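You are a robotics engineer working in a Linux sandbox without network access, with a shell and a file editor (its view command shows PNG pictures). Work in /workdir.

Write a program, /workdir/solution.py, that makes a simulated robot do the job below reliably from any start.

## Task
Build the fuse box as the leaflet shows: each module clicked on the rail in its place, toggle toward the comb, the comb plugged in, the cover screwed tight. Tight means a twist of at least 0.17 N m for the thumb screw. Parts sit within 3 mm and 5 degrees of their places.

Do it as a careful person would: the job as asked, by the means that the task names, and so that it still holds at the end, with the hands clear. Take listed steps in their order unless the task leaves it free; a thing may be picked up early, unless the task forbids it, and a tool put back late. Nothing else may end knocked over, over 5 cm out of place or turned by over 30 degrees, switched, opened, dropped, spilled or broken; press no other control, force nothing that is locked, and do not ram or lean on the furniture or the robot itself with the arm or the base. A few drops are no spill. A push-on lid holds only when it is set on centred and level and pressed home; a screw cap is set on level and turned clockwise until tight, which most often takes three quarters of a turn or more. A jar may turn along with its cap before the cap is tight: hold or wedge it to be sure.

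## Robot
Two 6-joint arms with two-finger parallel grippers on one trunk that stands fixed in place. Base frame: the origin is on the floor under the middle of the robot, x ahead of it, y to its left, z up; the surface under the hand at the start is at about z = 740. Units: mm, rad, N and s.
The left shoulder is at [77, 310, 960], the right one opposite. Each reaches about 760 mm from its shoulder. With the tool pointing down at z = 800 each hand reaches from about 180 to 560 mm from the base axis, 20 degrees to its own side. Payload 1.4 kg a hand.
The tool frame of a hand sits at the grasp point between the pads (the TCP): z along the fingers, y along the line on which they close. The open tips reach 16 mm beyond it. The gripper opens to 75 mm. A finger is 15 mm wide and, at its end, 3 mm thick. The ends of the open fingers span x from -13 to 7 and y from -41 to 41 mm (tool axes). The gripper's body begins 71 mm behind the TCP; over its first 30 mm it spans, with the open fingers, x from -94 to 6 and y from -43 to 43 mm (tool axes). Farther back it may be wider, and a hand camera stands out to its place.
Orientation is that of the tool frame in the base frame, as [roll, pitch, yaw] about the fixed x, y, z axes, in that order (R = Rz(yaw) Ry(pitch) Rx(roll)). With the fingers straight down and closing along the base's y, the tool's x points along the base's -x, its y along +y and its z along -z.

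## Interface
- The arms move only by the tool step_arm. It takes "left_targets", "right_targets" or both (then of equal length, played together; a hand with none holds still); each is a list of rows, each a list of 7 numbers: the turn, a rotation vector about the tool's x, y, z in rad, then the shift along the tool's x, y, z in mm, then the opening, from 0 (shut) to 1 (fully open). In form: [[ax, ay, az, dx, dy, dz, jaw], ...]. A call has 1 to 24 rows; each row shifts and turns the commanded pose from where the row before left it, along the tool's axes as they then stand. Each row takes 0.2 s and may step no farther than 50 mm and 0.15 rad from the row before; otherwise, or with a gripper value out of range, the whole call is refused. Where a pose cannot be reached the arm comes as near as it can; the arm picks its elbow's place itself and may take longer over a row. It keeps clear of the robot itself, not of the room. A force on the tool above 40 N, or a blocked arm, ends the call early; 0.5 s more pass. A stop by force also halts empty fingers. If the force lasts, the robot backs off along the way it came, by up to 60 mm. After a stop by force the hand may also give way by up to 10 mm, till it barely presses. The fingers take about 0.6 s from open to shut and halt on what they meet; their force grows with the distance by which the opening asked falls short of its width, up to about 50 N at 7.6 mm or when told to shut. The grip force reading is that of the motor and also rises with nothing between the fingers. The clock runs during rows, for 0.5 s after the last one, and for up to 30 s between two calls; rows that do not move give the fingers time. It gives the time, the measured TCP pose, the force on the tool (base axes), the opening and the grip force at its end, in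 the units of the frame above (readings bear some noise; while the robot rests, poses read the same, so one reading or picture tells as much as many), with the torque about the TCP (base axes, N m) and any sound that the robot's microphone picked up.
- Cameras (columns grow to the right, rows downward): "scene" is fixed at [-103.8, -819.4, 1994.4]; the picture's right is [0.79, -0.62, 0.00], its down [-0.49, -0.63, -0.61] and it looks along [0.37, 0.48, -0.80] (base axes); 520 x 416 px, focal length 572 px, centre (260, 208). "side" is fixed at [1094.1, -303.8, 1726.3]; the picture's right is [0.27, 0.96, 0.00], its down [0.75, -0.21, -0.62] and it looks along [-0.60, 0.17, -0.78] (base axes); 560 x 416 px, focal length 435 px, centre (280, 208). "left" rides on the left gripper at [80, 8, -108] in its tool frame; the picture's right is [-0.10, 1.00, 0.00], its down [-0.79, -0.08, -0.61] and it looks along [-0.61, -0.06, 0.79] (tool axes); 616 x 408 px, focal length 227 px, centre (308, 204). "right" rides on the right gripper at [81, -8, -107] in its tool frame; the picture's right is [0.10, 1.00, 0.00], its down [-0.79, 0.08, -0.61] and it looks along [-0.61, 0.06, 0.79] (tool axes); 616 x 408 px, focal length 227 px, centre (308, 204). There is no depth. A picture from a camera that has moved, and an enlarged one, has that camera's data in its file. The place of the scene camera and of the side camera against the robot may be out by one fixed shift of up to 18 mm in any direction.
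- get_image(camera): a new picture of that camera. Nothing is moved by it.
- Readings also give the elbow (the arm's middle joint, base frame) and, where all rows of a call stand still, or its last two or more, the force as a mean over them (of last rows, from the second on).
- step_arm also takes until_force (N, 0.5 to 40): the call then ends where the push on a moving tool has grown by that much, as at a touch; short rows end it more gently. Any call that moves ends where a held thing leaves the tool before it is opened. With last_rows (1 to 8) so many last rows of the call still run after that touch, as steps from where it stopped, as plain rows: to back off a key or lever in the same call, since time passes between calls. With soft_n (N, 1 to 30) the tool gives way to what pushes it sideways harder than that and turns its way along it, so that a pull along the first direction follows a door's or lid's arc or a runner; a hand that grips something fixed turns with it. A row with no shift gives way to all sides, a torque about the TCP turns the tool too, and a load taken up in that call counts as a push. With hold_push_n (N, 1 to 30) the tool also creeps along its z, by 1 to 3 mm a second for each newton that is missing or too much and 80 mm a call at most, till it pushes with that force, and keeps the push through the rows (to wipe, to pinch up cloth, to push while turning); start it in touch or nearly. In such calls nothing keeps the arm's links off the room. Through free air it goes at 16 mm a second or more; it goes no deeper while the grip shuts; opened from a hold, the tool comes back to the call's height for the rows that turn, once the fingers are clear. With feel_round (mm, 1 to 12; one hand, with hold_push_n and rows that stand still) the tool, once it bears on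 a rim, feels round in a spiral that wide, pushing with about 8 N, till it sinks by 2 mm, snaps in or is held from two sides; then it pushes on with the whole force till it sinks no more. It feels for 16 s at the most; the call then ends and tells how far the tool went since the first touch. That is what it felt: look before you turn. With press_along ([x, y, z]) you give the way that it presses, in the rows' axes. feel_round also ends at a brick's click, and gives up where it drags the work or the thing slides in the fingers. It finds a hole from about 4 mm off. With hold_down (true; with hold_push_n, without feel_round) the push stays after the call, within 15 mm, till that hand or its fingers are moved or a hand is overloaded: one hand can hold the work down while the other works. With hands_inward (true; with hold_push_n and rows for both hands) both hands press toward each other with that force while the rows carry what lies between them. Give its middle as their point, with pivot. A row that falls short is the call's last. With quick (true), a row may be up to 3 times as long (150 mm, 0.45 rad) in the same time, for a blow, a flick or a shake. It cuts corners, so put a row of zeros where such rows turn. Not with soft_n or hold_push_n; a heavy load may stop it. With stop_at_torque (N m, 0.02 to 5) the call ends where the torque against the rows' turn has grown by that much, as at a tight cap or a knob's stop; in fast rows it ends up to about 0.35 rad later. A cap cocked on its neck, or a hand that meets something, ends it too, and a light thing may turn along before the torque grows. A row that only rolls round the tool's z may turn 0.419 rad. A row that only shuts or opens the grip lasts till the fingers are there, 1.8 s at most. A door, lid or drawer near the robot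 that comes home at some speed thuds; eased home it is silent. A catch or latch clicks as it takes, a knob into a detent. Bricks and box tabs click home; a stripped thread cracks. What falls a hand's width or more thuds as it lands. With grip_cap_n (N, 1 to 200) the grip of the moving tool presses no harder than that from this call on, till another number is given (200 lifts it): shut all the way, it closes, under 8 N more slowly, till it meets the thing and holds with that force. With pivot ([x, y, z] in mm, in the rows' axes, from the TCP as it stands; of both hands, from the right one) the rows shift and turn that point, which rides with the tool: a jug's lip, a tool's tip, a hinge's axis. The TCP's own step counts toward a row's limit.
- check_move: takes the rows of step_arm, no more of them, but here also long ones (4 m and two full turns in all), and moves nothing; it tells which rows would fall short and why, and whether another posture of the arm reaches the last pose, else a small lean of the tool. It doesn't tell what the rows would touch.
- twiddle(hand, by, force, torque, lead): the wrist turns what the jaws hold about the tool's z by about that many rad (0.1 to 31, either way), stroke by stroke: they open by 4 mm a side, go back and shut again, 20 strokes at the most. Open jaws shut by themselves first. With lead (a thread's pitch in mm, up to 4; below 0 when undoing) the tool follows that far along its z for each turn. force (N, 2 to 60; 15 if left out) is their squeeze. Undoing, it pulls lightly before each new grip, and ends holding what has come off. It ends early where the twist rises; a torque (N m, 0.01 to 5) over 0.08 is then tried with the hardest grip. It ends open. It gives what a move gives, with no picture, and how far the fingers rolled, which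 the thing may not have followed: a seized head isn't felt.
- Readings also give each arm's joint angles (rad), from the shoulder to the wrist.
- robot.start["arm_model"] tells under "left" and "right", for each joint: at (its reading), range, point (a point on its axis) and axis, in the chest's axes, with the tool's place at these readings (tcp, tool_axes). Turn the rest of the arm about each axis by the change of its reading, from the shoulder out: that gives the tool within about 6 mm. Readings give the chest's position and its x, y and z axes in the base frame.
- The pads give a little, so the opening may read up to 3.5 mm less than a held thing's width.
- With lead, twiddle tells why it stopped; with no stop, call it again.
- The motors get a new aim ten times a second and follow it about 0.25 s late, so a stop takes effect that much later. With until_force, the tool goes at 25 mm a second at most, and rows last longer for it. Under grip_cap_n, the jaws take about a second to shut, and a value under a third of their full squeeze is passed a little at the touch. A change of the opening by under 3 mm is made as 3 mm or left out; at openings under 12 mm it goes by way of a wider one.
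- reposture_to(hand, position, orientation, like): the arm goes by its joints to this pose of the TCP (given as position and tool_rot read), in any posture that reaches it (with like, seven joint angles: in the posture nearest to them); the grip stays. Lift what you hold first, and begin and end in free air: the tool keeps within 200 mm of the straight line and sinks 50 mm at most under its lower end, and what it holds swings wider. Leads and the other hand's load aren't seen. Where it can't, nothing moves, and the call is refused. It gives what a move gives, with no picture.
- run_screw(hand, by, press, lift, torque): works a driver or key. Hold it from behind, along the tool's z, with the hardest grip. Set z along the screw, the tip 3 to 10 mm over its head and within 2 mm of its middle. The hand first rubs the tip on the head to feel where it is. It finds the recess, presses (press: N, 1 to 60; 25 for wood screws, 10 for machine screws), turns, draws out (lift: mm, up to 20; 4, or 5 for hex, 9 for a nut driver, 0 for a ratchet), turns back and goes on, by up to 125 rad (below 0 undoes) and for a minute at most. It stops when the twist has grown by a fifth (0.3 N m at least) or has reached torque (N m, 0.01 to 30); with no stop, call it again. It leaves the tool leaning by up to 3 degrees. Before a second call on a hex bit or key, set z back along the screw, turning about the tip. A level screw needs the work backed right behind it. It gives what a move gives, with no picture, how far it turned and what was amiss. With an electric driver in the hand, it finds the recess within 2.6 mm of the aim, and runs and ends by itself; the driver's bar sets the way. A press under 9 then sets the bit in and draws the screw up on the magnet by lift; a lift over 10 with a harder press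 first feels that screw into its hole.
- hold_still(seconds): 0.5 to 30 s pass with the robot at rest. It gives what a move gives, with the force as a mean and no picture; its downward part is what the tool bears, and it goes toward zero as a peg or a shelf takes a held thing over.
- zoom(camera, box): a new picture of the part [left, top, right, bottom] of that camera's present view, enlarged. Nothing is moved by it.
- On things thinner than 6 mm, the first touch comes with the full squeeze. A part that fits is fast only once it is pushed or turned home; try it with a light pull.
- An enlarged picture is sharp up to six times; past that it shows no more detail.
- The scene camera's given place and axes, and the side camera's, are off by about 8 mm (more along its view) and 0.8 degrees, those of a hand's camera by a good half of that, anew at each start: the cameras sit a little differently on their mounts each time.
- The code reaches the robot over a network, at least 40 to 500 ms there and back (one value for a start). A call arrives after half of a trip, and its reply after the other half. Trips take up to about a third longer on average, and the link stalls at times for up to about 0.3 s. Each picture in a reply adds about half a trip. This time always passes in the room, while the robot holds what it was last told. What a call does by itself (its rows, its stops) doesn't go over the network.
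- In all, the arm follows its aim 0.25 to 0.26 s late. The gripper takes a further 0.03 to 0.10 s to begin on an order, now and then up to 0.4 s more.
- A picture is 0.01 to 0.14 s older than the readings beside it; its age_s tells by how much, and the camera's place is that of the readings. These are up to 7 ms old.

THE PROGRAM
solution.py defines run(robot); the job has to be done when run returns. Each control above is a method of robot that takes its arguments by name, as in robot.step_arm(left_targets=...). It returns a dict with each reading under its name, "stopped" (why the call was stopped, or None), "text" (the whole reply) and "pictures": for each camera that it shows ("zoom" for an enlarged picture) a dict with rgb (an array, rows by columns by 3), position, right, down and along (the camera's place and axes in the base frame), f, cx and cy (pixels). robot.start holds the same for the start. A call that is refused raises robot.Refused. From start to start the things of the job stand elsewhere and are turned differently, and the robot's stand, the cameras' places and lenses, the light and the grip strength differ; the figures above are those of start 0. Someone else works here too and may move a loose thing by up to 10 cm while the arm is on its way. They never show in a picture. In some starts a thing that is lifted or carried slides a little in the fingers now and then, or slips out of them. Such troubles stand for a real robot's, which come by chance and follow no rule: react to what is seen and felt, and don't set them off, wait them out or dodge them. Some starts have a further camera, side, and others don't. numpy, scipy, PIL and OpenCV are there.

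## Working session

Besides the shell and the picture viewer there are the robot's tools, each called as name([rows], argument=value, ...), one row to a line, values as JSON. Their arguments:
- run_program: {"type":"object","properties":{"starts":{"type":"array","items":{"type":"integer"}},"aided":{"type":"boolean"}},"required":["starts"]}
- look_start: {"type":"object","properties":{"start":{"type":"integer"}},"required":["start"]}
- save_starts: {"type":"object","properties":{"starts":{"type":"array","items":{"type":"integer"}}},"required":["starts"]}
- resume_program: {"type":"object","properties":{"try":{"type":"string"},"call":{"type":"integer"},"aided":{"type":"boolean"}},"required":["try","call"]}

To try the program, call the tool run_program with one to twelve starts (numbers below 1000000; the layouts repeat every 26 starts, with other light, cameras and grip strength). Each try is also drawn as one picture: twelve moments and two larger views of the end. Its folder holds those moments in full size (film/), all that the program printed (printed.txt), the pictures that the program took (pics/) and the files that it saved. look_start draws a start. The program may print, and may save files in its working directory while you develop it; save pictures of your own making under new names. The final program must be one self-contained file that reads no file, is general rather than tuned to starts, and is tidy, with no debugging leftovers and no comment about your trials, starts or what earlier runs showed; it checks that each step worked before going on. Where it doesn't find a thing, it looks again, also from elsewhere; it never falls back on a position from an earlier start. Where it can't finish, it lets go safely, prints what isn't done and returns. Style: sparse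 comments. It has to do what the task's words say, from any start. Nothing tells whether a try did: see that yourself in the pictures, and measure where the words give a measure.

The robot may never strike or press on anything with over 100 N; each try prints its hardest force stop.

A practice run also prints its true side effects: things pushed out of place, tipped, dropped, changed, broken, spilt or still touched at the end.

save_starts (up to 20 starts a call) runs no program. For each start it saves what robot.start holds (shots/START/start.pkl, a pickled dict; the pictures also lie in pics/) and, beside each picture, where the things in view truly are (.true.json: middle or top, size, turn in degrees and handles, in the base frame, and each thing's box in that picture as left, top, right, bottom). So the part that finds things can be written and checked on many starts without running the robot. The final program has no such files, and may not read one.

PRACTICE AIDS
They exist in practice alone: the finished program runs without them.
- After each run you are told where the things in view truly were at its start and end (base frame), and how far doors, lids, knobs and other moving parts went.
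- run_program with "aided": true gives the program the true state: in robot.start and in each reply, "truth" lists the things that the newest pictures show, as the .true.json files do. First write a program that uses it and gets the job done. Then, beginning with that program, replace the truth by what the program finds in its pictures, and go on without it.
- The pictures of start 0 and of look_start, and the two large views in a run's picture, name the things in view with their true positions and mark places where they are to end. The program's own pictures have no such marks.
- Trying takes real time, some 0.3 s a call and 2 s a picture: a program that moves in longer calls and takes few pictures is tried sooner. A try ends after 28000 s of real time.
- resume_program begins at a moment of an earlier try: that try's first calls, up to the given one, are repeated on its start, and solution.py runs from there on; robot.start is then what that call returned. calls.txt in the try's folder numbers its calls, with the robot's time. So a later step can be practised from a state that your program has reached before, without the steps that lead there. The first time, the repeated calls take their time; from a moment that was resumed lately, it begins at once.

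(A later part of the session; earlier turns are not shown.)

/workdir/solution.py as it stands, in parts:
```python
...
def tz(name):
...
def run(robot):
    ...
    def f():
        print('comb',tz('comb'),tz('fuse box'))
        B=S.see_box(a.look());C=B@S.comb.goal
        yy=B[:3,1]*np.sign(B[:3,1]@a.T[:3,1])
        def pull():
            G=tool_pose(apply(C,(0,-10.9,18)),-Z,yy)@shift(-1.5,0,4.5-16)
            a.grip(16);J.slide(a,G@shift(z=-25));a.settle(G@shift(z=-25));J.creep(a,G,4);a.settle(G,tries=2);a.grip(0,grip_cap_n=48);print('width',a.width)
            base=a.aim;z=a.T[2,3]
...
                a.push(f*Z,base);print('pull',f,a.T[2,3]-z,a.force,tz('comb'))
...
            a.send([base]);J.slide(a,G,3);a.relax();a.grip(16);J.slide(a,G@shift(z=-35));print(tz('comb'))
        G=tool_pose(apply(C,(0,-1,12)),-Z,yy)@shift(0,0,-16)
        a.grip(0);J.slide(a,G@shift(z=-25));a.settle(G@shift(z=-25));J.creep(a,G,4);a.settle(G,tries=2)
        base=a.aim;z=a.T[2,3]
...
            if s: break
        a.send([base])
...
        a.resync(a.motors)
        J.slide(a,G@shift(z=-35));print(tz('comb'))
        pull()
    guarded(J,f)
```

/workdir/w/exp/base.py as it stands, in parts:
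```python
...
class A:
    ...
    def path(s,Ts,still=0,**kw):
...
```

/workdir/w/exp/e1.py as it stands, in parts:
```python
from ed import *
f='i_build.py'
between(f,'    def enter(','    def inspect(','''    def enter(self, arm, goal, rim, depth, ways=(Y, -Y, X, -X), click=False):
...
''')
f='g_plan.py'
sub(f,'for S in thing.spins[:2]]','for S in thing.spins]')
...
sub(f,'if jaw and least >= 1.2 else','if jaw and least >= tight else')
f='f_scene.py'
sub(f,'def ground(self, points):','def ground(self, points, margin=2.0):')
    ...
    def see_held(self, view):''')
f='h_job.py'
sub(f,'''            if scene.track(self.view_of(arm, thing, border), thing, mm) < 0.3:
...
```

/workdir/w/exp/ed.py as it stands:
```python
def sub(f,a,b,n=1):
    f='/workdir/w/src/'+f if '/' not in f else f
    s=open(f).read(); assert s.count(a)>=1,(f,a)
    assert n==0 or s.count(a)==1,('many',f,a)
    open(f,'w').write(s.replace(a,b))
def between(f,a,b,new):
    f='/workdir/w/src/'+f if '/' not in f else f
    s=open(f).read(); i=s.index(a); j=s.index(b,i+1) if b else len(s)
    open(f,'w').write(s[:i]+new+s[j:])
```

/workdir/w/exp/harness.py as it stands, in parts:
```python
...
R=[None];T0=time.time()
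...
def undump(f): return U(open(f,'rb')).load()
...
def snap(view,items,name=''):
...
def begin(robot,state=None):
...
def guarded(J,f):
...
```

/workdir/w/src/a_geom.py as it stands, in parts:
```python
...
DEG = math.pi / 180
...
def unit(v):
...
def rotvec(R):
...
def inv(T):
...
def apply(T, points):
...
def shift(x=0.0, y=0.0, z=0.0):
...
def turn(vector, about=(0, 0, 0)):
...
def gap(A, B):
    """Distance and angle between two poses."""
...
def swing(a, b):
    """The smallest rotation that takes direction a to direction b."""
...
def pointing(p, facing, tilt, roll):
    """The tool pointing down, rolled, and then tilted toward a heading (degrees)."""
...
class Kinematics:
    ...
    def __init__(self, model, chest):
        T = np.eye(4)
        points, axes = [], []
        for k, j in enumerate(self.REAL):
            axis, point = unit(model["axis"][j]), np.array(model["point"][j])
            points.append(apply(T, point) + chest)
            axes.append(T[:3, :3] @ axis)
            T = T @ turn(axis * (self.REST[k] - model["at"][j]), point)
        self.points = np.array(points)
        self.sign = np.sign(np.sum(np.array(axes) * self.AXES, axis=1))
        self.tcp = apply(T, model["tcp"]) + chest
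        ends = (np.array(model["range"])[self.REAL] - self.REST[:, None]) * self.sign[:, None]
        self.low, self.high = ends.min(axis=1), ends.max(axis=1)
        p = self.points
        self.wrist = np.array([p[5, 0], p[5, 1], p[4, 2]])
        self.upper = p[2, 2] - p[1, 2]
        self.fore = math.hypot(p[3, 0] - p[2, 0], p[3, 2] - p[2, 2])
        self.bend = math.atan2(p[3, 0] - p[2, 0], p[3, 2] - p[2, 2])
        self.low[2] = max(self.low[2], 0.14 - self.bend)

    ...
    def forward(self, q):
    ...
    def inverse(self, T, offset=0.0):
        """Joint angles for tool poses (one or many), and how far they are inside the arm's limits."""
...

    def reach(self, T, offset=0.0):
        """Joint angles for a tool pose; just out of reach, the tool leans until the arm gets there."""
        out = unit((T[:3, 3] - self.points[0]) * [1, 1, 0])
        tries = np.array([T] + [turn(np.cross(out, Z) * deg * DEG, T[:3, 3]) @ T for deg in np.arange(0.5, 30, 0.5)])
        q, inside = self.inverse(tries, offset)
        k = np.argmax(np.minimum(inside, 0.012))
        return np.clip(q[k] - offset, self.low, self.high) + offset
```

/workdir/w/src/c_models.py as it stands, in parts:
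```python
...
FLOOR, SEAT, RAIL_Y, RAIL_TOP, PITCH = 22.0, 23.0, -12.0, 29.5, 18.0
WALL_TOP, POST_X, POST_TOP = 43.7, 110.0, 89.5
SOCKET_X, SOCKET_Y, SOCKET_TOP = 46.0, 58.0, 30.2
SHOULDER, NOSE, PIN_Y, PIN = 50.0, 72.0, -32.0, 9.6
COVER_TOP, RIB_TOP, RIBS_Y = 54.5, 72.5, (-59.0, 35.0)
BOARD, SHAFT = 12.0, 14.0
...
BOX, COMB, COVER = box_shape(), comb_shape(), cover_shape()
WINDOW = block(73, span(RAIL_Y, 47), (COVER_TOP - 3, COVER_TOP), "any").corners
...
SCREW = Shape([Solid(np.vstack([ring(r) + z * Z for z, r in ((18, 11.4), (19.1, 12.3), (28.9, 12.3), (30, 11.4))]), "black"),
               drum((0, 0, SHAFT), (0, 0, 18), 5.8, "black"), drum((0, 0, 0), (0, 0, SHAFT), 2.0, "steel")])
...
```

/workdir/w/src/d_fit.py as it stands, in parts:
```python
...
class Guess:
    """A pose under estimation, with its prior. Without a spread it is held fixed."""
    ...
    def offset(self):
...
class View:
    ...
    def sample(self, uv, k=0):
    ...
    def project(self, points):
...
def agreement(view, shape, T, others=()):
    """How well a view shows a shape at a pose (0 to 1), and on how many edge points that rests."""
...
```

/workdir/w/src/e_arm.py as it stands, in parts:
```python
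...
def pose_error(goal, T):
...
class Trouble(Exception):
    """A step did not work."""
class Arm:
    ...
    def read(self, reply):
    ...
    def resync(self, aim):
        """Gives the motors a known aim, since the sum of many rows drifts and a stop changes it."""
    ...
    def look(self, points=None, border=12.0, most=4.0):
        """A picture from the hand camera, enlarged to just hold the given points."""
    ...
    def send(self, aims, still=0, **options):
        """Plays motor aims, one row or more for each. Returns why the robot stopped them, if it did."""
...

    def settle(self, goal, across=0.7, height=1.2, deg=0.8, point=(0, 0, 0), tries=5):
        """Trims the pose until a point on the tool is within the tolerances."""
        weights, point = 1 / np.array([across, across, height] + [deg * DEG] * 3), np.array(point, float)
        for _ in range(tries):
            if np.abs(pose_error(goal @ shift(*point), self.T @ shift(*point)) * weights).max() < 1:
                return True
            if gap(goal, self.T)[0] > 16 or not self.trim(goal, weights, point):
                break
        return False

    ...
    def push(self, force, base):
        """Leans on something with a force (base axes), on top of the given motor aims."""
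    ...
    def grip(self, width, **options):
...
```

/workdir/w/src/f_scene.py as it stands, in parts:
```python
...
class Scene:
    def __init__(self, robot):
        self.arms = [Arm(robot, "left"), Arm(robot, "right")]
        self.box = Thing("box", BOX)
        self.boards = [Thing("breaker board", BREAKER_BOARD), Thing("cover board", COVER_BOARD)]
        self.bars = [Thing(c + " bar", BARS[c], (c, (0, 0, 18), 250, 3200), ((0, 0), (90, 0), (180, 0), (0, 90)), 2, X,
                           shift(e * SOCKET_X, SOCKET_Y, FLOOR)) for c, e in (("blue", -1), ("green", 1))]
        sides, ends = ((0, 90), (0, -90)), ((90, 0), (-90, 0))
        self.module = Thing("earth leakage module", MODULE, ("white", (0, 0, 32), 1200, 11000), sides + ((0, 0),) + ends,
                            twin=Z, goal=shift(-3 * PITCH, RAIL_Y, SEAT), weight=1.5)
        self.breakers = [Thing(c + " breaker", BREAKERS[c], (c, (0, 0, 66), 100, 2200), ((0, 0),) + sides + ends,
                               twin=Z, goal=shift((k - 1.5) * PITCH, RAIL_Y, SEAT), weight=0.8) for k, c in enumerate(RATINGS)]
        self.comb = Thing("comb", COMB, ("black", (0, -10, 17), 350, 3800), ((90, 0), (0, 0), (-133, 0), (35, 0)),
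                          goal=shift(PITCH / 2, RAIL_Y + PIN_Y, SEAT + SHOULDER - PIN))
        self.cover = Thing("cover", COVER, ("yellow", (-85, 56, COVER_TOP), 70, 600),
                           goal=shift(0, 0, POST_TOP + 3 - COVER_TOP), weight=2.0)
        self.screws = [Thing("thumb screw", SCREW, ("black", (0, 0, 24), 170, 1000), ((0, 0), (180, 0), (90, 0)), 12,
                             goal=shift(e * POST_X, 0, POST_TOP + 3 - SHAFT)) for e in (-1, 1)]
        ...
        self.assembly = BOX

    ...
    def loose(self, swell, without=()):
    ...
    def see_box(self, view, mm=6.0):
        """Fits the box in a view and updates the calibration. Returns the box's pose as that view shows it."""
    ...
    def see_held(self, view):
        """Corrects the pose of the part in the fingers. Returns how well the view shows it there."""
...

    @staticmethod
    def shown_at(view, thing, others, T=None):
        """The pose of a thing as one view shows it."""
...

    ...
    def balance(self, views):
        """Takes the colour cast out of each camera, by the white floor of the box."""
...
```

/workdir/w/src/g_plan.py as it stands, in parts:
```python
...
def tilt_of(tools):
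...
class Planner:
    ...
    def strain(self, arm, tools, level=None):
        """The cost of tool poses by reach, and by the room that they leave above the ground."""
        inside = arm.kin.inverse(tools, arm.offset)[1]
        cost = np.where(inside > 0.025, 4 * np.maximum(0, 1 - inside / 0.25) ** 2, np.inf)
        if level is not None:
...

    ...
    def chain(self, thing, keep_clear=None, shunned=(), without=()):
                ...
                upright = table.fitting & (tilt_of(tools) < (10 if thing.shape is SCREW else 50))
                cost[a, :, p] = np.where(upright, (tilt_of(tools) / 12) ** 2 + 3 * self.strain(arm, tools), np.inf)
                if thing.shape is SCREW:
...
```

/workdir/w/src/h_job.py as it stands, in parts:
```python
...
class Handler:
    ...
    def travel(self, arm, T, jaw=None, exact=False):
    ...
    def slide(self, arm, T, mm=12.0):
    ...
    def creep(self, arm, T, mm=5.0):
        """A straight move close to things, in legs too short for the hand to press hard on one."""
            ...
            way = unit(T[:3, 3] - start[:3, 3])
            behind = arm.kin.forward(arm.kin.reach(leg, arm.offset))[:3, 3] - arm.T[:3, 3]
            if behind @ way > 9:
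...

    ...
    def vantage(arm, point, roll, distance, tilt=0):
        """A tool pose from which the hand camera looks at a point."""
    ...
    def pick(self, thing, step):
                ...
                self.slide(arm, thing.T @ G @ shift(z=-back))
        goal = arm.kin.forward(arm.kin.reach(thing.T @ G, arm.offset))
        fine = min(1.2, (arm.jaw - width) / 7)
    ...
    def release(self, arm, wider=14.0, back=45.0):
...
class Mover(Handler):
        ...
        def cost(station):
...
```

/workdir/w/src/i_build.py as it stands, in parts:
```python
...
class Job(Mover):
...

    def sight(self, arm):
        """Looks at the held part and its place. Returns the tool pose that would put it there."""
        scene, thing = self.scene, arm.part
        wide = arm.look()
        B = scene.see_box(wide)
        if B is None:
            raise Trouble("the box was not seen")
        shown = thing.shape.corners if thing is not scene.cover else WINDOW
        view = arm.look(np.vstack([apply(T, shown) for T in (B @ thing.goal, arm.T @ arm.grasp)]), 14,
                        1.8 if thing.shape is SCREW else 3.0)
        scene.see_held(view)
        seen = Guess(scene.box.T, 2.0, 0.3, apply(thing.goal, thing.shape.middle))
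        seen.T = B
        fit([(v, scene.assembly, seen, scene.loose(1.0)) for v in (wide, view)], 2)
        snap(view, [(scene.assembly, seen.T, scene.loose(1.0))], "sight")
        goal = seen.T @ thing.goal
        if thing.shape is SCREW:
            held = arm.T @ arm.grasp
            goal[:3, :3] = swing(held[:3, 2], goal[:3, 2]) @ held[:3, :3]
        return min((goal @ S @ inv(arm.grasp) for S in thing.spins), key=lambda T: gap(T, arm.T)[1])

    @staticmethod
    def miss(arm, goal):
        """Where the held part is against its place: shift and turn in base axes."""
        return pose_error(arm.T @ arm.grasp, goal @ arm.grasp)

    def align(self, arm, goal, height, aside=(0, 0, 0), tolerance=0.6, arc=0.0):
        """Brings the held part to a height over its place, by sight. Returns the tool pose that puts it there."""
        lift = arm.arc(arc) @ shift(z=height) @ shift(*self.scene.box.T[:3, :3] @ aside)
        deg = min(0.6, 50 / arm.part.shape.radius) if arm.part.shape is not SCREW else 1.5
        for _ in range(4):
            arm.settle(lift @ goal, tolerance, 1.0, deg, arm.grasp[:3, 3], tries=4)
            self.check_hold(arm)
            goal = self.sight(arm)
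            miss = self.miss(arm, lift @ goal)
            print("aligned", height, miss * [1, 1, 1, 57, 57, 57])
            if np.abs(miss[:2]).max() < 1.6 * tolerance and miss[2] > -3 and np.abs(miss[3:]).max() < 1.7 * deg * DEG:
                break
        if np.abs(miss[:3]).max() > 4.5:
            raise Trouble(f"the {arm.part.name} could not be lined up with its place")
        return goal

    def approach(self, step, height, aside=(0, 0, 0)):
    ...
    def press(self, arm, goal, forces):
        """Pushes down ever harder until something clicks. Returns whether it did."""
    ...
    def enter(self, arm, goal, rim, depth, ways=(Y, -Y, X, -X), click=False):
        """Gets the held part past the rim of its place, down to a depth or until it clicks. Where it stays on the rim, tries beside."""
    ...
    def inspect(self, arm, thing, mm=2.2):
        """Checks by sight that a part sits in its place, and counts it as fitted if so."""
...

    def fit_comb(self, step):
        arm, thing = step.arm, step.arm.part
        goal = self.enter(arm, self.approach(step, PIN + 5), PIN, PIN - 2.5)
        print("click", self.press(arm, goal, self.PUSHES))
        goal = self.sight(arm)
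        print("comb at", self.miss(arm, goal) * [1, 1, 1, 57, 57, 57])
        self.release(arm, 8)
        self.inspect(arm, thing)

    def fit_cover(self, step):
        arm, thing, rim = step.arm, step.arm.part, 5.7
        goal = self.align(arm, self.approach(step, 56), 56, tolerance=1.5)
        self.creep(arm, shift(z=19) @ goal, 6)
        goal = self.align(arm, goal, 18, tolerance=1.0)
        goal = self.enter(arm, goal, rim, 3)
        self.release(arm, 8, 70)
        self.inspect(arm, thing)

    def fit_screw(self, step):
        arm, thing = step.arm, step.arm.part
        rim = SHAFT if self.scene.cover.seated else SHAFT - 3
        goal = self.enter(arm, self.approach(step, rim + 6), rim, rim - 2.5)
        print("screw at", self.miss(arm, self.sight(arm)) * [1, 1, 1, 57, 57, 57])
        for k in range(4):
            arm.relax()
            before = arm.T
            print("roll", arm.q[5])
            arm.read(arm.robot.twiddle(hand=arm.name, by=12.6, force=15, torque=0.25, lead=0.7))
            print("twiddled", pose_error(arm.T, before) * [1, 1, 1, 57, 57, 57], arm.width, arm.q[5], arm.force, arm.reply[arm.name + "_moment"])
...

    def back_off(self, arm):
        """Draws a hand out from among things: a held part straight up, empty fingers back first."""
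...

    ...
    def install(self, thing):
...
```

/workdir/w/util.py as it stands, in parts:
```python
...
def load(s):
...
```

resume_program(try="031_start0", call=913, aided=true)

```text
start 0: the program ran to its end; ended at 1356 s after 64 calls; force stops 0; side effects: none; picture: runs/033_start0/film.png
truly, at the start (base frame, mm): fuse box middle [613.0, -129.0, 785.0], turned -88.0 degrees; neutral bar middle [628.0, 413.0, 754.0], turned -138.0 degrees; earth bar middle [695.0, 91.0, 754.0], turned -92.0 degrees; busbar comb middle [425.0, -260.0, 756.0], turned -73.0 degrees; fuse box cover middle [596.0, -546.0, 785.0], turned -93.0 degrees; earth leakage module middle [581.0, 152.0, 766.0], turned -97.0 degrees; rail breaker middle [405.0, 229.0, 792.0], turned -97.0 degrees; rail breaker middle [422.0, 372.0, 792.0], turned -97.0 degrees; rail breaker middle [527.0, 263.0, 792.0], turned -97.0 degrees; rail breaker middle [521.0, 215.0, 792.0], turned -97.0 degrees; rail breaker middle [417.0, 324.0, 792.0], turned -97.0 degrees; rail breaker middle [411.0, 277.0, 792.0], turned -97.0 degrees; thumb screw middle [383.0, -149.0, 755.0], turned -94.0 degrees; thumb screw middle [314.0, -272.0, 755.0], turned 6.0 degrees; cover board middle [516.0, -450.0, 754.0], turned -93.0 degrees; breaker board middle [508.0, 289.0, 749.0], turned -97.0 degrees
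truly, at the end (base frame, mm): fuse box middle [344.0, -7.0, 785.0], turned -91.0 degrees; neutral bar middle [403.0, 39.0, 776.0], turned 89.0 degrees; earth bar middle [401.0, -54.0, 776.0], turned 89.0 degrees; busbar comb middle [276.0, -17.0, 773.0], turned -95.0 degrees; fuse box cover middle [596.0, -546.0, 785.0], turned -93.0 degrees; earth leakage module middle [333.0, 48.0, 803.0], turned -91.0 degrees; rail breaker middle [333.0, 21.0, 803.0], turned -91.0 degrees; rail breaker middle [332.0, 3.0, 803.0], turned -91.0 degrees; rail breaker middle [332.0, -15.0, 803.0], turned -91.0 degrees; rail breaker middle [332.0, -33.0, 803.0], turned -91.0 degrees; rail breaker middle [331.0, -51.0, 803.0], turned -91.0 degrees; rail breaker middle [331.0, -69.0, 803.0], turned -91.0 degrees; thumb screw middle [326.0, -364.0, 755.0], turned -104.0 degrees; thumb screw middle [314.0, -272.0, 755.0], turned 6.0 degrees; breaker board middle [508.0, 289.0, 749.0], turned -97.0 degrees; cover board middle [516.0, -450.0, 754.0], turned -93.0 degrees
seated|10|[953]STOP left stopped in row 3 (left hand): the arm was blocked (hand on s
```

```bash
cd /workdir/runs; cat $(ls -d 033*)/log.txt | cut -c1-170
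```

```text
[913] resume gap left 0.23 14.3
[913] resume gap right 2.9 19.9
[915] comb [([296.0, -15.0, 817.0], [805.0, 829.0], 0)] [([344.0, -7.0, 785.0], [740.0, 829.0], 0), ([596.0, -546.0, 785.0], [740.0, 831.0], 4)]
[916] box left 0.48 off [-0.8  0.5  0.2] [ 0.3  4.8 -0.7] surprise 0.5
[924] width 6.1
[926] pull 4 0.24 [-3.5  5.5 -1.4] [([295.0, -15.0, 817.0], [805.0, 829.0], 0)]
[928] pull 8 1.72 [-2.1  3.4 -4.2] [([296.0, -15.0, 818.0], [806.0, 830.0], 0)]
[930] pull 12 6.65 [-0.8  0.9 -5.7] [([297.0, -15.0, 824.0], [812.0, 836.0], 0)]
[936] [([297.0, -17.0, 821.0], [806.0, 836.0], 35)]
[946] press 8 -2.01 [-3.3  5.5 13.7] [([297.0, -17.0, 821.0], [806.0, 836.0], 35)]
[948] press 14 -3.25 [-3.1  5.  20.4] [([297.0, -17.0, 821.0], [806.0, 836.0], 35)]
[950] press 20 -4.85 [-2.3  2.8 26.8] [([297.0, -17.0, 821.0], [806.0, 836.0], 35)]
[952] press 26 -9.57 [-1.   2.  31.1] [([297.0, -17.0, 821.0], [806.0, 836.0], 35)]
[953] STOP left stopped in row 3 (left hand): the arm was blocked (hand on something outside); the commanded pose is now the measured one
[955] press 30 -0.9 [-0.4 -0.9  1.9] [([297.0, -17.0, 821.0], [806.0, 836.0], 35)]
[958] [([297.0, -17.0, 821.0], [806.0, 836.0], 35)]
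[969] width 8.0
[971] pull 4 3.68 [-3.4  0.7  7. ] [([300.0, -18.0, 825.0], [811.0, 838.0], 12)]
[977] [([276.0, -17.0, 773.0], [759.0, 787.0], 164)]
```

```bash
cd /workdir; python3 - <<'E'
s=open('solution.py').read()
a=s.index("        pull()\n        a.grip(0)"); 
s=s[:a]+'''        a.grip(0);J.slide(a,G@shift(z=-25));a.settle(G@shift(z=-25));J.creep(a,G,4);a.settle(G,tries=2)
        base=a.aim;z=a.T[2,3]
        for f in (8,14,20,24,27):
            s=a.push(-f*Z,base);print('press',f,pose_error(a.T,G)[:3],a.force,tz('comb'))
            if s: break
        a.send([base])
        for f in (20,30):
            a.send([a.aim],still=12,hold_push_n=f);print('hold',f,pose_error(a.T,G)[:3],a.force,tz('comb'),[l for l in a.reply['text'].splitlines() if not l.startswith(('t:','left','right','chest'))])
        a.resync(a.motors)
        J.slide(a,G@shift(z=-35));print(tz('comb'))
        pull()
    guarded(J,f)
'''
s=s.replace("for f in (4,8,12):","for f in (4,8,10):").replace("if a.T[2,3]-z>3: break","if a.T[2,3]-z>1.5: break")
open('solution.py','w').write(s)
E
```

```text
(no output)
```

resume_program(try="031_start0", call=913, aided=true)

```text
start 0: the program ran to its end; ended at 1337 s after 46 calls; force stops 0; side effects: none; picture: runs/034_start0/film.png
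truly, at the start (base frame, mm): fuse box middle [613.0, -129.0, 785.0], turned -88.0 degrees; neutral bar middle [628.0, 413.0, 754.0], turned -138.0 degrees; earth bar middle [695.0, 91.0, 754.0], turned -92.0 degrees; busbar comb middle [425.0, -260.0, 756.0], turned -73.0 degrees; fuse box cover middle [596.0, -546.0, 785.0], turned -93.0 degrees; earth leakage module middle [581.0, 152.0, 766.0], turned -97.0 degrees; rail breaker middle [405.0, 229.0, 792.0], turned -97.0 degrees; rail breaker middle [422.0, 372.0, 792.0], turned -97.0 degrees; rail breaker middle [527.0, 263.0, 792.0], turned -97.0 degrees; rail breaker middle [521.0, 215.0, 792.0], turned -97.0 degrees; rail breaker middle [417.0, 324.0, 792.0], turned -97.0 degrees; rail breaker middle [411.0, 277.0, 792.0], turned -97.0 degrees; thumb screw middle [383.0, -149.0, 755.0], turned -94.0 degrees; thumb screw middle [314.0, -272.0, 755.0], turned 6.0 degrees; cover board middle [516.0, -450.0, 754.0], turned -93.0 degrees; breaker board middle [508.0, 289.0, 749.0], turned -97.0 degrees
truly, at the end (base frame, mm): fuse box middle [344.0, -7.0, 785.0], turned -91.0 degrees; neutral bar middle [403.0, 39.0, 776.0], turned 89.0 degrees; earth bar middle [401.0, -54.0, 776.0], turned 89.0 degrees; busbar comb middle [296.0, -15.0, 817.0], turned -91.0 degrees; fuse box cover middle [596.0, -546.0, 785.0], turned -93.0 degrees; earth leakage module middle [333.0, 48.0, 803.0], turned -91.0 degrees; rail breaker middle [333.0, 21.0, 803.0], turned -91.0 degrees; rail breaker middle [332.0, 3.0, 803.0], turned -91.0 degrees; rail breaker middle [332.0, -15.0, 803.0], turned -91.0 degrees; rail breaker middle [332.0, -33.0, 803.0], turned -91.0 degrees; rail breaker middle [331.0, -51.0, 803.0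], turned -91.0 degrees; rail breaker middle [331.0, -69.0, 803.0], turned -91.0 degrees; thumb screw middle [326.0, -364.0, 755.0], turned -104.0 degrees; thumb screw middle [314.0, -272.0, 755.0], turned 6.0 degrees; breaker board middle [508.0, 289.0, 749.0], turned -97.0 degrees; cover board middle [516.0, -450.0, 754.0], turned -93.0 degrees
seated|10
```

```bash
cd /workdir/runs; cat $(ls -d 0*|tail -1)/log.txt | cut -c1-270
```

```text
[913] resume gap left 0.44 14.3
[913] resume gap right 2.9 19.9
[915] comb [([296.0, -15.0, 817.0], [805.0, 829.0], 0)] [([344.0, -7.0, 785.0], [740.0, 829.0], 0), ([596.0, -546.0, 785.0], [740.0, 831.0], 4)]
[916] box left 0.5 off [-0.8  0.5  0.4] [ 0.   4.3 -1.3] surprise 0.5
[926] press 8 [ 0.1 -0.5 -1.5] [-3.3  4.9  9.8] [([296.0, -15.0, 817.0], [805.0, 829.0], 0)]
[928] press 14 [-0.2 -0.6 -2.8] [-3.2  4.9 16.4] [([296.0, -15.0, 817.0], [805.0, 829.0], 0)]
[930] press 20 [-0.4 -0.5 -3.7] [-1.6  2.1 23.6] [([296.0, -15.0, 817.0], [805.0, 829.0], 0)]
[932] press 24 [-1.6  1.2 -6. ] [-0.4  0.8 27.1] [([296.0, -15.0, 817.0], [805.0, 829.0], 0)]
[934] press 27 [-2.6  2.4 -9.5] [-0.7  0.8 29.1] [([296.0, -15.0, 817.0], [805.0, 829.0], 0)]
[937] hold 20 [ 0.4 -0.8 -3.4] [ 2.1 -3.5 15.1] [([296.0, -15.0, 817.0], [805.0, 829.0], 0)] []
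[939] hold 30 [-0.3  0.5 -5.5] [-0.3 -1.4 27.1] [([296.0, -15.0, 817.0], [805.0, 829.0], 0)] []
[942] [([296.0, -15.0, 817.0], [805.0, 829.0], 0)]
[947] width 6.1
[949] pull 4 0.11 [-1.6  2.4  0.3] [([295.0, -15.0, 817.0], [805.0, 829.0], 0)]
[951] pull 8 0.29 [ 0.8 -0.4 -2.3] [([295.0, -15.0, 817.0], [805.0, 829.0], 0)]
[953] pull 10 1.58 [-0.9  2.  -3.8] [([297.0, -14.0, 818.0], [806.0, 830.0], 1)]
[959] [([296.0, -15.0, 817.0], [805.0, 829.0], 0)]
```

```bash
cd /workdir; python3 - <<'E'
s=open('solution.py').read()
a=s.index("        for f in (8,14,20,24,27):"); b=s.index("        J.slide(a,G@shift(z=-35));print(tz('comb'))\n        pull()")
s=s[:a]+'''        for f in (36,46,58):
            a.push(-20*Z,base)
            rows=[base+a.strain(a.q,-f*Z)]
            rr=[];before=a.kin.forward(a.aim)
            for q in rows*4:
                T=a.kin.forward(q);st=inv(before)@T;before=T;rr.append([float(v) for v in (*rotvec(st),*st[:3,3],0)])
            print(np.array(rr[0]))
            a.read(R[0].step_arm(left_targets=rr,quick=True));a.aim=rows[0]
            print('hard',f,pose_error(a.T,G)[:3],a.force,a.reply['stopped'],tz('comb'))
            a.resync(a.motors);J.slide(a,G@shift(z=-12),4);a.settle(G@shift(z=-12));J.creep(a,G,4);a.settle(G,tries=2);base=a.aim
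'''+s[b:]
open('solution.py','w').write(s)
E
```

```text
(no output)
```

resume_program(try="031_start0", call=913, aided=true)

```text
start 0: the program ran to its end; ended at 1347 s after 52 calls; force stops 2, the hardest at 62 N; side effects: none; picture: runs/035_start0/film.png
truly, at the start (base frame, mm): fuse box middle [613.0, -129.0, 785.0], turned -88.0 degrees; neutral bar middle [628.0, 413.0, 754.0], turned -138.0 degrees; earth bar middle [695.0, 91.0, 754.0], turned -92.0 degrees; busbar comb middle [425.0, -260.0, 756.0], turned -73.0 degrees; fuse box cover middle [596.0, -546.0, 785.0], turned -93.0 degrees; earth leakage module middle [581.0, 152.0, 766.0], turned -97.0 degrees; rail breaker middle [405.0, 229.0, 792.0], turned -97.0 degrees; rail breaker middle [422.0, 372.0, 792.0], turned -97.0 degrees; rail breaker middle [527.0, 263.0, 792.0], turned -97.0 degrees; rail breaker middle [521.0, 215.0, 792.0], turned -97.0 degrees; rail breaker middle [417.0, 324.0, 792.0], turned -97.0 degrees; rail breaker middle [411.0, 277.0, 792.0], turned -97.0 degrees; thumb screw middle [383.0, -149.0, 755.0], turned -94.0 degrees; thumb screw middle [314.0, -272.0, 755.0], turned 6.0 degrees; cover board middle [516.0, -450.0, 754.0], turned -93.0 degrees; breaker board middle [508.0, 289.0, 749.0], turned -97.0 degrees
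truly, at the end (base frame, mm): fuse box middle [344.0, -7.0, 785.0], turned -91.0 degrees; neutral bar middle [403.0, 39.0, 776.0], turned 89.0 degrees; earth bar middle [401.0, -54.0, 776.0], turned 89.0 degrees; busbar comb middle [295.0, -15.0, 817.0], turned -91.0 degrees; fuse box cover middle [596.0, -546.0, 785.0], turned -93.0 degrees; earth leakage module middle [333.0, 48.0, 803.0], turned -91.0 degrees; rail breaker middle [333.0, 21.0, 803.0], turned -91.0 degrees; rail breaker middle [332.0, 3.0, 803.0], turned -91.0 degrees; rail breaker middle [332.0, -15.0, 803.0], turned -91.0 degrees; rail breaker middle [332.0, -33.0, 803.0], turned -91.0 degrees; rail breaker middle [331.0, -51.0, 803.0], turned -91.0 degrees; rail breaker middle [331.0, -69.0, 803.0], turned -91.0 degrees; thumb screw middle [326.0, -364.0, 755.0], turned -104.0 degrees; thumb screw middle [314.0, -272.0, 755.0], turned 6.0 degrees; breaker board middle [508.0, 289.0, 749.0], turned -97.0 degrees; cover board middle [516.0, -450.0, 754.0], turned -93.0 degrees
seated|10
```

```bash
cd /workdir/runs; cat $(ls -d 0*|tail -1)/log.txt | cut -c1-270
```

```text
[913] resume gap left 0.44 14.3
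[913] resume gap right 2.9 19.9
[915] comb [([296.0, -15.0, 817.0], [805.0, 829.0], 0)] [([344.0, -7.0, 785.0], [740.0, 829.0], 0), ([596.0, -546.0, 785.0], [740.0, 831.0], 4)]
[916] box left 0.5 off [-0.8  0.5  0.3] [-0.3  4.5 -1.2] surprise 0.5
[926] [  0.1   0.1  -0.   21.8 -17.9  42.5   0. ]
[928] hard 36 [-0.5 -1.8 -1.8] [-1.6  2.  33.7] stopped in row 4 (left hand): the arm was blocked (hand on something outside); the commanded pose is now the measured one [([296.0, -15.0, 817.0], [805.0, 829.0], 0)]
[934] [  0.2   0.1  -0.   37.5 -30.7  66.    0. ]
[936] hard 46 [-1. -0. -2.] [ 1.7 -3.1 38.6] stopped in row 3 (left hand): the force on the tool passed its limit at 44 N (the readings are from after the stop); the commanded pose is now the measured one [([295.0, -15.0, 817.0], [805.0, 829.0], 0)]
[941] [  0.2   0.2  -0.   55.3 -46.1  91.1   0. ]
[943] hard 58 [-1.7  1.4 -4.2] [ 2.7 -2.1 45.1] stopped in row 3 (left hand): the force on the tool passed its limit at 62 N (the readings are from after the stop); the commanded pose is now the measured one [([295.0, -15.0, 817.0], [805.0, 829.0], 0)]
[948] [([295.0, -15.0, 817.0], [805.0, 829.0], 0)]
[953] width 6.1
[955] pull 4 0.21 [-1.2  1.9  0.7] [([295.0, -15.0, 817.0], [805.0, 829.0], 0)]
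[957] pull 8 0.54 [ 0.4 -0.6 -1.9] [([296.0, -14.0, 817.0], [805.0, 829.0], 0)]
[959] pull 10 1.19 [-0.5  0.6 -3.6] [([296.0, -14.0, 818.0], [805.0, 830.0], 0)]
[965] [([295.0, -15.0, 817.0], [805.0, 829.0], 0)]
```

```bash
cd /workdir/w/exp; python3 - <<'E'
from ed import *
sub('c_models.py',"SHOULDER, NOSE, PIN_Y, PIN = 50.0, 72.0, -32.0, 9.6","SHOULDER, NOSE, PIN_Y, PIN, PIN_HOLE = 50.0, 72.0, -32.0, 9.6, 8.0")
sub('f_scene.py',"SEAT + SHOULDER - PIN))","SEAT + SHOULDER - PIN_HOLE))")
sub('a_geom.py',"0.14 - self.bend","0.36 - self.bend")
between('i_build.py','    def sight(self, arm):','    @staticmethod\n    def miss','''    def sight(self, arm):
        """Looks at the held part and its place. Returns the tool pose that would put it there."""
        thing = arm.part
        goal = (self.box_under_cover(arm) if thing is self.scene.cover else self.box_under_part(arm)) @ thing.goal
        if thing.shape is SCREW:
            held = arm.T @ arm.grasp
            goal[:3, :3] = swing(held[:3, 2], goal[:3, 2]) @ held[:3, :3]
        return min((goal @ S @ inv(arm.grasp) for S in thing.spins), key=lambda T: gap(T, arm.T)[1])

    def box_under_part(self, arm):
        scene, thing = self.scene, arm.part
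        wide = arm.look()
        B = scene.see_box(wide)
        if B is None:
            raise Trouble("the box was not seen")
        both = np.vstack([apply(T, thing.shape.corners) for T in (B @ thing.goal, arm.T @ arm.grasp)])
        view = arm.look(both, 14, 1.8 if thing.shape is SCREW else 3.0)
        scene.see_held(view)
        seen = Guess(scene.box.T, 2.0, 0.3, apply(thing.goal, thing.shape.middle))
        seen.T = B
        fit([(v, scene.assembly, seen, scene.loose(1.0)) for v in (wide, view)], 2)
        snap(view, [(scene.assembly, seen.T, scene.loose(1.0))], "sight")
        return seen.T

    def box_under_cover(self, arm):
        """The held cover hides the box, but for the modules that show dimly through its window."""
        scene = self.scene
        wide, view = arm.look(), arm.look(apply(arm.T @ arm.grasp, WINDOW), 14, 3.0)
        scene.see_held(wide)
        held = Guess(arm.T @ arm.grasp, 1.0, 0.4, WINDOW.mean(axis=0))
        fit([(v, COVER, held, []) for v in (wide, view)], 2)
        arm.grasp = inv(arm.T) @ held.T
        light = view.sample(view.project(apply(held.T, np.linspace(WINDOW[0], WINDOW[-1], 60)[5:-5, None]))).max(axis=-1)
        view.balance(view.gains * np.clip(140 / np.percentile(light, 80), 1, 3.5))
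        others, found = scene.loose(1.0), []
        for mm in (3, 9):
            seen = Guess(scene.box.T, 4, (0.5, 0.5, 0.8), (0, RAIL_Y, SEAT + NOSE))
            for reach in (mm, 2):
                fit([(view, scene.assembly, seen, others)], reach)
            found.append((agreement(view, scene.assembly, seen.T, others), seen.T))
        (score, count), B = max(found, key=lambda f: f[0])
        print("under cover", score, count, np.percentile(light, 80), held.offset() * [1, 1, 1, 57, 57, 57], seen.offset() * [1, 1, 1, 57, 57, 57])
        snap(view, [(scene.assembly, B, others), (COVER, held.T, [])], "sight")
        if score < 0.3 or count < 40:
            raise Trouble("the box was not seen under the cover")
        return B

''')
between('i_build.py','    def fit_comb(self, step):','    def back_off','''    def fit_comb(self, step):
        arm, thing = step.arm, step.arm.part
        goal = self.enter(arm, self.approach(step, PIN_HOLE + 6), PIN_HOLE + 0.5, 3.5)
        self.press(arm, goal, (5, 10))
        self.release(arm, 8)
        self.inspect(arm, thing)

    def fit_cover(self, step):
        arm, thing, rim = step.arm, step.arm.part, WALL_TOP - step.arm.part.goal[2, 3]
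        goal = self.align(arm, self.approach(step, 56), 56, tolerance=1.5)
        self.creep(arm, shift(z=19) @ goal, 6)
        goal = self.align(arm, goal, 18, tolerance=1.0)
        self.enter(arm, goal, rim, 3)
        self.release(arm, 8, 70)
        self.travel(arm, self.vantage(arm, self.scene.box.middle, 0, 380, 20))
        self.inspect(arm, thing)

    def roll(self, arm, angle):
        """Turns the last joint alone. Returns the twist that its motor then gives, clockwise."""
        arm.send([np.append(arm.aim[:5], angle)], still=1)
        return (arm.motors[5] - arm.aim[5]) * arm.STIFFNESS[5]

    def fit_screw(self, step):
        arm, thing = step.arm, step.arm.part
        goal = self.enter(arm, self.approach(step, SHAFT + 6), SHAFT, SHAFT - 4)
        print("screw at", self.miss(arm, self.sight(arm)) * [1, 1, 1, 57, 57, 57])

''')
E
cd /workdir; cat > solution.py <<'E'
import sys;sys.path[:0]=['/workdir/w/exp']
from harness import *
def tz(name):
    R[0].get_image(camera='scene')
    return [(t['centre'],t['foot_top_z'],t['tilt'],t['yaw']) for t in R[0].truth if name in t['name']]
def run(robot):
    J=begin(robot,'031_start0/state913');S=J.scene
    def f():
        J.install(S.cover);print(tz('fuse box'))
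        J.install(S.screws[0]);print(tz('screw'))
    guarded(J,f)
E
```

```text
(no output)
```

resume_program(try="031_start0", call=913, aided=true)

```text
start 0: the program ran to its end; ended at 1370 s after 54 calls; force stops 0; side effects: fb cover is still touched; picture: runs/036_start0/film.png
truly, at the start (base frame, mm): fuse box middle [613.0, -129.0, 785.0], turned -88.0 degrees; neutral bar middle [628.0, 413.0, 754.0], turned -138.0 degrees; earth bar middle [695.0, 91.0, 754.0], turned -92.0 degrees; busbar comb middle [425.0, -260.0, 756.0], turned -73.0 degrees; fuse box cover middle [596.0, -546.0, 785.0], turned -93.0 degrees; earth leakage module middle [581.0, 152.0, 766.0], turned -97.0 degrees; rail breaker middle [405.0, 229.0, 792.0], turned -97.0 degrees; rail breaker middle [422.0, 372.0, 792.0], turned -97.0 degrees; rail breaker middle [527.0, 263.0, 792.0], turned -97.0 degrees; rail breaker middle [521.0, 215.0, 792.0], turned -97.0 degrees; rail breaker middle [417.0, 324.0, 792.0], turned -97.0 degrees; rail breaker middle [411.0, 277.0, 792.0], turned -97.0 degrees; thumb screw middle [383.0, -149.0, 755.0], turned -94.0 degrees; thumb screw middle [314.0, -272.0, 755.0], turned 6.0 degrees; cover board middle [516.0, -450.0, 754.0], turned -93.0 degrees; breaker board middle [508.0, 289.0, 749.0], turned -97.0 degrees
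truly, at the end (base frame, mm): fuse box middle [344.0, -7.0, 785.0], turned -91.0 degrees; neutral bar middle [403.0, 39.0, 776.0], turned 89.0 degrees; earth bar middle [401.0, -54.0, 776.0], turned 89.0 degrees; busbar comb middle [296.0, -15.0, 817.0], turned -91.0 degrees; fuse box cover middle [349.0, 2.0, 869.0], turned -91.0 degrees; earth leakage module middle [333.0, 48.0, 803.0], turned -91.0 degrees; rail breaker middle [333.0, 21.0, 803.0], turned -91.0 degrees; rail breaker middle [332.0, 3.0, 803.0], turned -91.0 degrees; rail breaker middle [332.0, -15.0, 803.0], turned -91.0 degrees; rail breaker middle [332.0, -33.0, 803.0], turned -91.0 degrees; rail breaker middle [331.0, -51.0, 803.0], turned -91.0 degrees; rail breaker middle [331.0, -69.0, 803.0], turned -91.0 degrees; thumb screw middle [326.0, -364.0, 755.0], turned -104.0 degrees; thumb screw middle [314.0, -272.0, 755.0], turned 6.0 degrees; breaker board middle [508.0, 289.0, 749.0], turned -97.0 degrees
seated|10|goal = self.align(arm, self.approach(step, 56), 56, tolerance=1.5) File "/workdir/w/src/i_build.py", line 73, in align e Trouble(f"the {arm.part.name} could not be lined up with its place") e_arm.Trouble: the cover could not be lined up with its place
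```

```bash
cd /workdir/runs; cat $(ls -d 0*|tail -1)/log.txt | grep -v '^\S* held' | cut -c1-170
```

```text
[913] resume gap left 0.44 14.3
[913] resume gap right 2.9 19.9
[913] chain cover ['right 6.2 fit']
[919] around cover board 0.47 140 0.02 [-5.6 -9.2  1.1]
[919] track cover 0.77 [-5.  -4.2 -2.5] z 741.0
[921] track cover 0.69 [ 0.4  1.2 -0.3] z 741.1
[930] at grasp [-1.1  0.3 -2.5 -0.3  0.5  0.1]
[931] closed cover 5.7 of 6.2
[934] chain cover ['right 6.2 fit']
[940] under cover 0.4 86 70.2 [-0.2 -0.1 -0.7  0.1 -0.4  0. ] [ 2.4 -4.3  2.5 -0.3  0.5  0.2]
[949] under cover 0.37 89 74.2 [-0.   0.  -0.1 -0.  -0.  -0.1] [ 0.5 -1.3  4.4 -0.2  0.5  0.4]
[949] aligned 56 [ 2.8 -1.7 -2.3  0.8 -0.5 -0.2]
[955] under cover 0.35 73 72.2 [ 0.   0.2 -0.  -0.   0.  -0. ] [ 1.5 -2.4  4.1 -0.3  0.4  0.3]
[955] aligned 56 [ 5.2 10.9 -1.6  1.8 -1.1  0.1]
[961] under cover 0.41 57 70.0 [-0.  -0.1 -0.   0.  -0.  -0. ] [ 0.8 -1.7  4.  -0.1  0.3  0.4]
[961] aligned 56 [ 6.1  9.6 -1.3  1.8 -1.  -0. ]
[967] under cover 0.38 77 63.6 [-0. -0. -0.  0.  0.  0.] [ 0.7 -1.7  4.2  0.   0.4  0.5]
[967] aligned 56 [ 6.2  9.5 -1.6  1.6 -1.1 -0.1]
[967] Traceback (most recent call last):
  File "/workdir/w/exp/harness.py", line 114, in guarded
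    try: f()
         ~^^
  File "solution.py", line 9, in f
    J.install(S.cover);print(tz('fuse box'))
    ~~~~~~~~~^^^^^^^^^
  File "/workdir/w/exp/harness.py", line 65, in g
    o=f(s,*a,**k);after(s,o,*a);return o
  File "/workdir/w/src/i_build.py", line 250, in install
    self.fit_cover(step)
    ~~~~~~~~~~~~~~^^^^^^
  File "/workdir/w/src/i_build.py", line 193, in fit_cover
    goal = self.align(arm, self.approach(step, 56), 56, tolerance=1.5)
  File "/workdir/w/src/i_build.py", line 73, in align
    raise Trouble(f"the {arm.part.name} could not be lined up with its place")
e_arm.Trouble: the cover could not be lined up with its place

[967] == STATE crash t 1369.6 cpu 9.95 wall 86.32
```

```bash
cd /workdir/w/exp; cat m2.py; python3 m2.py 036_start0 940 967 | cut -c1-220
```

```text
from m1 import *
np.set_printoptions(precision=3)
class F: start=pickle.load(open('/workdir/shots/0/start.pkl','rb'))
A={n:Arm(F,n) for n in('left','right')}
a,b=int(sys.argv[2]),int(sys.argv[3])
for m in moves(sys.argv[1]):
    if a<=m[0]<=b:
        T=A[m[1]].kin.forward(m[7]);print(m[0],m[1][0],m[2],m[7],((m[8]-m[7])*1000).round(),T[:3,3].round(1),'tilt',round(tilt_of(T)),m[10].round(),m[11] or '')
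941 r follow [ 1.044  0.694 -0.495 -0.075 -0.148  0.569] [ -1. -42.   3.  -1. -41.  14.] [290.    0.2 944.7] tilt 11 [ 5. 10.  0.] 
942 r follow [ 1.043  0.748 -0.512 -0.071 -0.147  0.567] [ -2.  17. -38.  32. -19.   4.] [290.8   1.6 928.7] tilt 13 [ -6. -10.  -6.] 
943 r follow [ 1.032  0.784 -0.506 -0.063 -0.148  0.567] [ -6.  18.  -3.  25. -17.   0.] [292.1  -4.9 915.8] tilt 15 [-0.  1.  1.] 
944 r trim [ 1.038  0.785 -0.508 -0.063 -0.148  0.572] [  9.  19. -15.  24. -20.  16.] [290.6  -3.3 915.6] tilt 15 [-3. -7. -2.] 
945 r trim [ 1.036  0.785 -0.508 -0.063 -0.141  0.573] [  2. -11. -17.  24.  -2.  -0.] [290.   -3.2 915.3] tilt 15 [ 0. -2. -3.] 
946 r trim [ 1.037  0.785 -0.508 -0.063 -0.143  0.572] [  1. -11. -17.  24. -17.   0.] [290.2  -3.1 915.3] tilt 15 [ 0.  1. -2.] 
947 r trim [ 1.037  0.785 -0.508 -0.063 -0.143  0.572] [  1. -11. -17.  24. -19.   0.] [290.2  -3.1 915.4] tilt 15 [ 0.  1. -3.] 
950 r trim [ 1.047  0.809 -0.557 -0.06  -0.141  0.571] [  9.  14. -25.  21. -20. -21.] [291.6   7.4 915.4] tilt 14 [ -6. -12.  -5.] 
951 r trim [ 1.046  0.807 -0.555 -0.06  -0.142  0.567] [  2. -11. -13.  21. -18. -20.] [291.7   7.1 915.8] tilt 14 [-1. -3. -4.] 
952 r trim [ 1.046  0.807 -0.555 -0.06  -0.142  0.567] [  2. -13. -12.  22. -19.  -3.] [291.9   7.  915.8] tilt 14 [-0. -2. -3.] 
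953 r trim [ 1.046  0.807 -0.556 -0.061 -0.142  0.567] [  1. -13. -12.  22. -19.  -3.] [291.9   7.1 915.9] tilt 14 [-1. -1. -4.] 
956 r trim [ 1.038  0.808 -0.555 -0.061 -0.142  0.568] [ -7. -14. -12.  23. -19.  -3.] [294.5   5.3 915.3] tilt 14 [ 0.  2. -2.] 
957 r trim [ 1.04   0.806 -0.555 -0.061 -0.142  0.568] [ -1. -11. -12.  22. -19.  -2.] [293.7   5.8 915.8] tilt 14 [ 3.  5. -1.] 
958 r trim [ 1.04   0.807 -0.556 -0.061 -0.142  0.567] [  0. -14. -11.  22. -19.  -2.] [293.5   5.9 915.6] tilt 14 [ 1.  0. -2.] 
959 r trim [ 1.04   0.806 -0.555 -0.061 -0.142  0.568] [  1. -12. -12.  22. -19.  -3.] [293.7   5.8 915.8] tilt 14 [ 3.  5. -1.] 
962 r trim [ 1.04   0.807 -0.555 -0.061 -0.142  0.567] [  1. -13. -12.  22. -19.  -3.] [293.6   5.7 915.7] tilt 14 [ 3.  4. -2.] 
963 r trim [ 1.04   0.807 -0.555 -0.061 -0.142  0.567] [  1. -13. -12.  22. -19.  -2.] [293.5   5.8 915.7] tilt 14 [ 1.  1. -3.] 
964 r trim [ 1.04   0.807 -0.555 -0.061 -0.142  0.567] [  1. -13. -12.  22. -19.  -2.] [293.5   5.8 915.7] tilt 14 [-1. -0. -3.] 
965 r trim [ 1.04   0.806 -0.555 -0.061 -0.142  0.567] [  1. -13. -12.  22. -19.  -3.] [293.5   5.8 915.8] tilt 14 [-0. -2. -3.] 
```

```bash
cd /workdir/w/exp; cat > q.py <<'E'
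from harness import *
class F: start=pickle.load(open('/workdir/shots/0/start.pkl','rb'))
a=Arm(F,'left');k=a.kin;np.set_printoptions(precision=3)
print(k.low,k.high,k.points[0],k.tcp-k.wrist)
for r in range(180,480,40):
    print(r,[round(float(k.inverse(pointing(k.points[0]*[1,1,0]+[r,0,z],0,0,0))[1]),2) for z in (800,830,855,875,900,930)])
J=undump('/workdir/runs/036_start0/state967.pkl')[0]
print([x.offset for x in J.arms])
E
python3 q.py
```

```text
[-3.019 -1.536 -0.971 -3.107 -1.536 -2.059] [ 2.583  2.059  1.484 -0.035  1.536  2.059] [ 59.9 300.2 919. ] [ -44.      -0.034 -166.364]
180 [0.55, 0.6, 0.66, 0.64, 0.53, 0.4]
220 [0.71, 0.76, 0.73, 0.65, 0.54, 0.42]
260 [0.89, 0.81, 0.71, 0.63, 0.53, 0.41]
300 [0.86, 0.75, 0.66, 0.58, 0.49, 0.37]
340 [0.77, 0.67, 0.59, 0.52, 0.43, 0.32]
380 [0.67, 0.58, 0.5, 0.43, 0.34, 0.23]
420 [0.54, 0.46, 0.37, 0.3, 0.21, 0.08]
460 [0.21, 0.17, 0.1, -0.01, -0.36, -0.36]
[array([ 0.003,  0.015, -0.008,  0.014,  0.03 , -0.06 ]), array([ 0.   , -0.006,  0.021, -0.022,  0.008, -0.058])]
```

```bash
cd /workdir/w/exp; python3 - <<'E'
from ed import *
between('a_geom.py','    def reach(self, T, offset=0.0):',None,'''    def reach(self, T, offset=0.0, point=(0, 0, 0)):
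        """Joint angles for a tool pose; just out of reach, the tool leans about a point until the arm gets there."""
        out, about = unit((T[:3, 3] - self.points[0]) * [1, 1, 0]), apply(T, point)
        tries = np.array([T] + [turn(np.cross(out, Z) * deg * DEG, about) @ T for deg in np.arange(0.5, 30, 0.5)])
        q, inside = self.inverse(tries, offset)
        k = np.argmax(np.minimum(inside, 0.028))
        return np.clip(q[k] - offset, self.low, self.high) + offset
''')
sub('e_arm.py','''    def settle(self, goal,''','''    def nearest(self, T, point=(0, 0, 0)):
        return self.kin.forward(self.kin.reach(T, self.offset, point))

    def settle(self, goal,''')
sub('e_arm.py','''np.array(point, float)
        for _ in range(tries):''','''np.array(point, float)
        goal = self.nearest(goal, point)
        for _ in range(tries):''')
sub('h_job.py',"goal = arm.kin.forward(arm.kin.reach(thing.T @ G, arm.offset))","goal = arm.nearest(thing.T @ G)")
sub('h_job.py',"behind = arm.kin.forward(arm.kin.reach(leg, arm.offset))[:3, 3]","behind = arm.nearest(leg)[:3, 3]")
sub('i_build.py',"miss = self.miss(arm, lift @ goal)","miss = self.miss(arm, arm.nearest(lift @ goal, arm.grasp[:3, 3]))")
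sub('g_plan.py',"np.where(inside > 0.025,","np.where(inside > 0.035,")
sub('g_plan.py',"""                cost[a, :, p] = np.where(upright, (tilt_of(tools) / 12) ** 2 + 3 * self.strain(arm, tools), np.inf)""",
"""                strain = 2 * self.strain(arm, tools) + self.strain(arm, shift(z=22) @ tools)
                cost[a, :, p] = np.where(upright, (tilt_of(tools) / 12) ** 2 + strain, np.inf)""")
E
```

```text
(no output)
```

resume_program(try="031_start0", call=913, aided=true)

```text
start 0: the program ran to its end; ended at 1397 s after 75 calls; force stops 0; side effects: none; picture: runs/037_start0/film.png
truly, at the start (base frame, mm): fuse box middle [613.0, -129.0, 785.0], turned -88.0 degrees; neutral bar middle [628.0, 413.0, 754.0], turned -138.0 degrees; earth bar middle [695.0, 91.0, 754.0], turned -92.0 degrees; busbar comb middle [425.0, -260.0, 756.0], turned -73.0 degrees; fuse box cover middle [596.0, -546.0, 785.0], turned -93.0 degrees; earth leakage module middle [581.0, 152.0, 766.0], turned -97.0 degrees; rail breaker middle [405.0, 229.0, 792.0], turned -97.0 degrees; rail breaker middle [422.0, 372.0, 792.0], turned -97.0 degrees; rail breaker middle [527.0, 263.0, 792.0], turned -97.0 degrees; rail breaker middle [521.0, 215.0, 792.0], turned -97.0 degrees; rail breaker middle [417.0, 324.0, 792.0], turned -97.0 degrees; rail breaker middle [411.0, 277.0, 792.0], turned -97.0 degrees; thumb screw middle [383.0, -149.0, 755.0], turned -94.0 degrees; thumb screw middle [314.0, -272.0, 755.0], turned 6.0 degrees; cover board middle [516.0, -450.0, 754.0], turned -93.0 degrees; breaker board middle [508.0, 289.0, 749.0], turned -97.0 degrees
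truly, at the end (base frame, mm): fuse box middle [344.0, -7.0, 785.0], turned -91.0 degrees; neutral bar middle [403.0, 39.0, 776.0], turned 89.0 degrees; earth bar middle [401.0, -54.0, 776.0], turned 89.0 degrees; busbar comb middle [296.0, -15.0, 817.0], turned -91.0 degrees; fuse box cover middle [344.0, -6.0, 813.0], turned -91.0 degrees; earth leakage module middle [333.0, 48.0, 803.0], turned -91.0 degrees; rail breaker middle [333.0, 21.0, 803.0], turned -91.0 degrees; rail breaker middle [332.0, 3.0, 803.0], turned -91.0 degrees; rail breaker middle [332.0, -15.0, 803.0], turned -91.0 degrees; rail breaker middle [332.0, -33.0, 803.0], turned -91.0 degrees; rail breaker middle [331.0, -51.0, 803.0], turned -91.0 degrees; rail breaker middle [331.0, -69.0, 803.0], turned -91.0 degrees; thumb screw middle [326.0, -364.0, 755.0], turned -104.0 degrees; thumb screw middle [314.0, -272.0, 755.0], turned 6.0 degrees; breaker board middle [508.0, 289.0, 749.0], turned -97.0 degrees
seated|10|File "/workdir/w/src/i_build.py", line 145, in inspect raise Trouble("the box was not seen") e_arm.Trouble: the box was not seen
```

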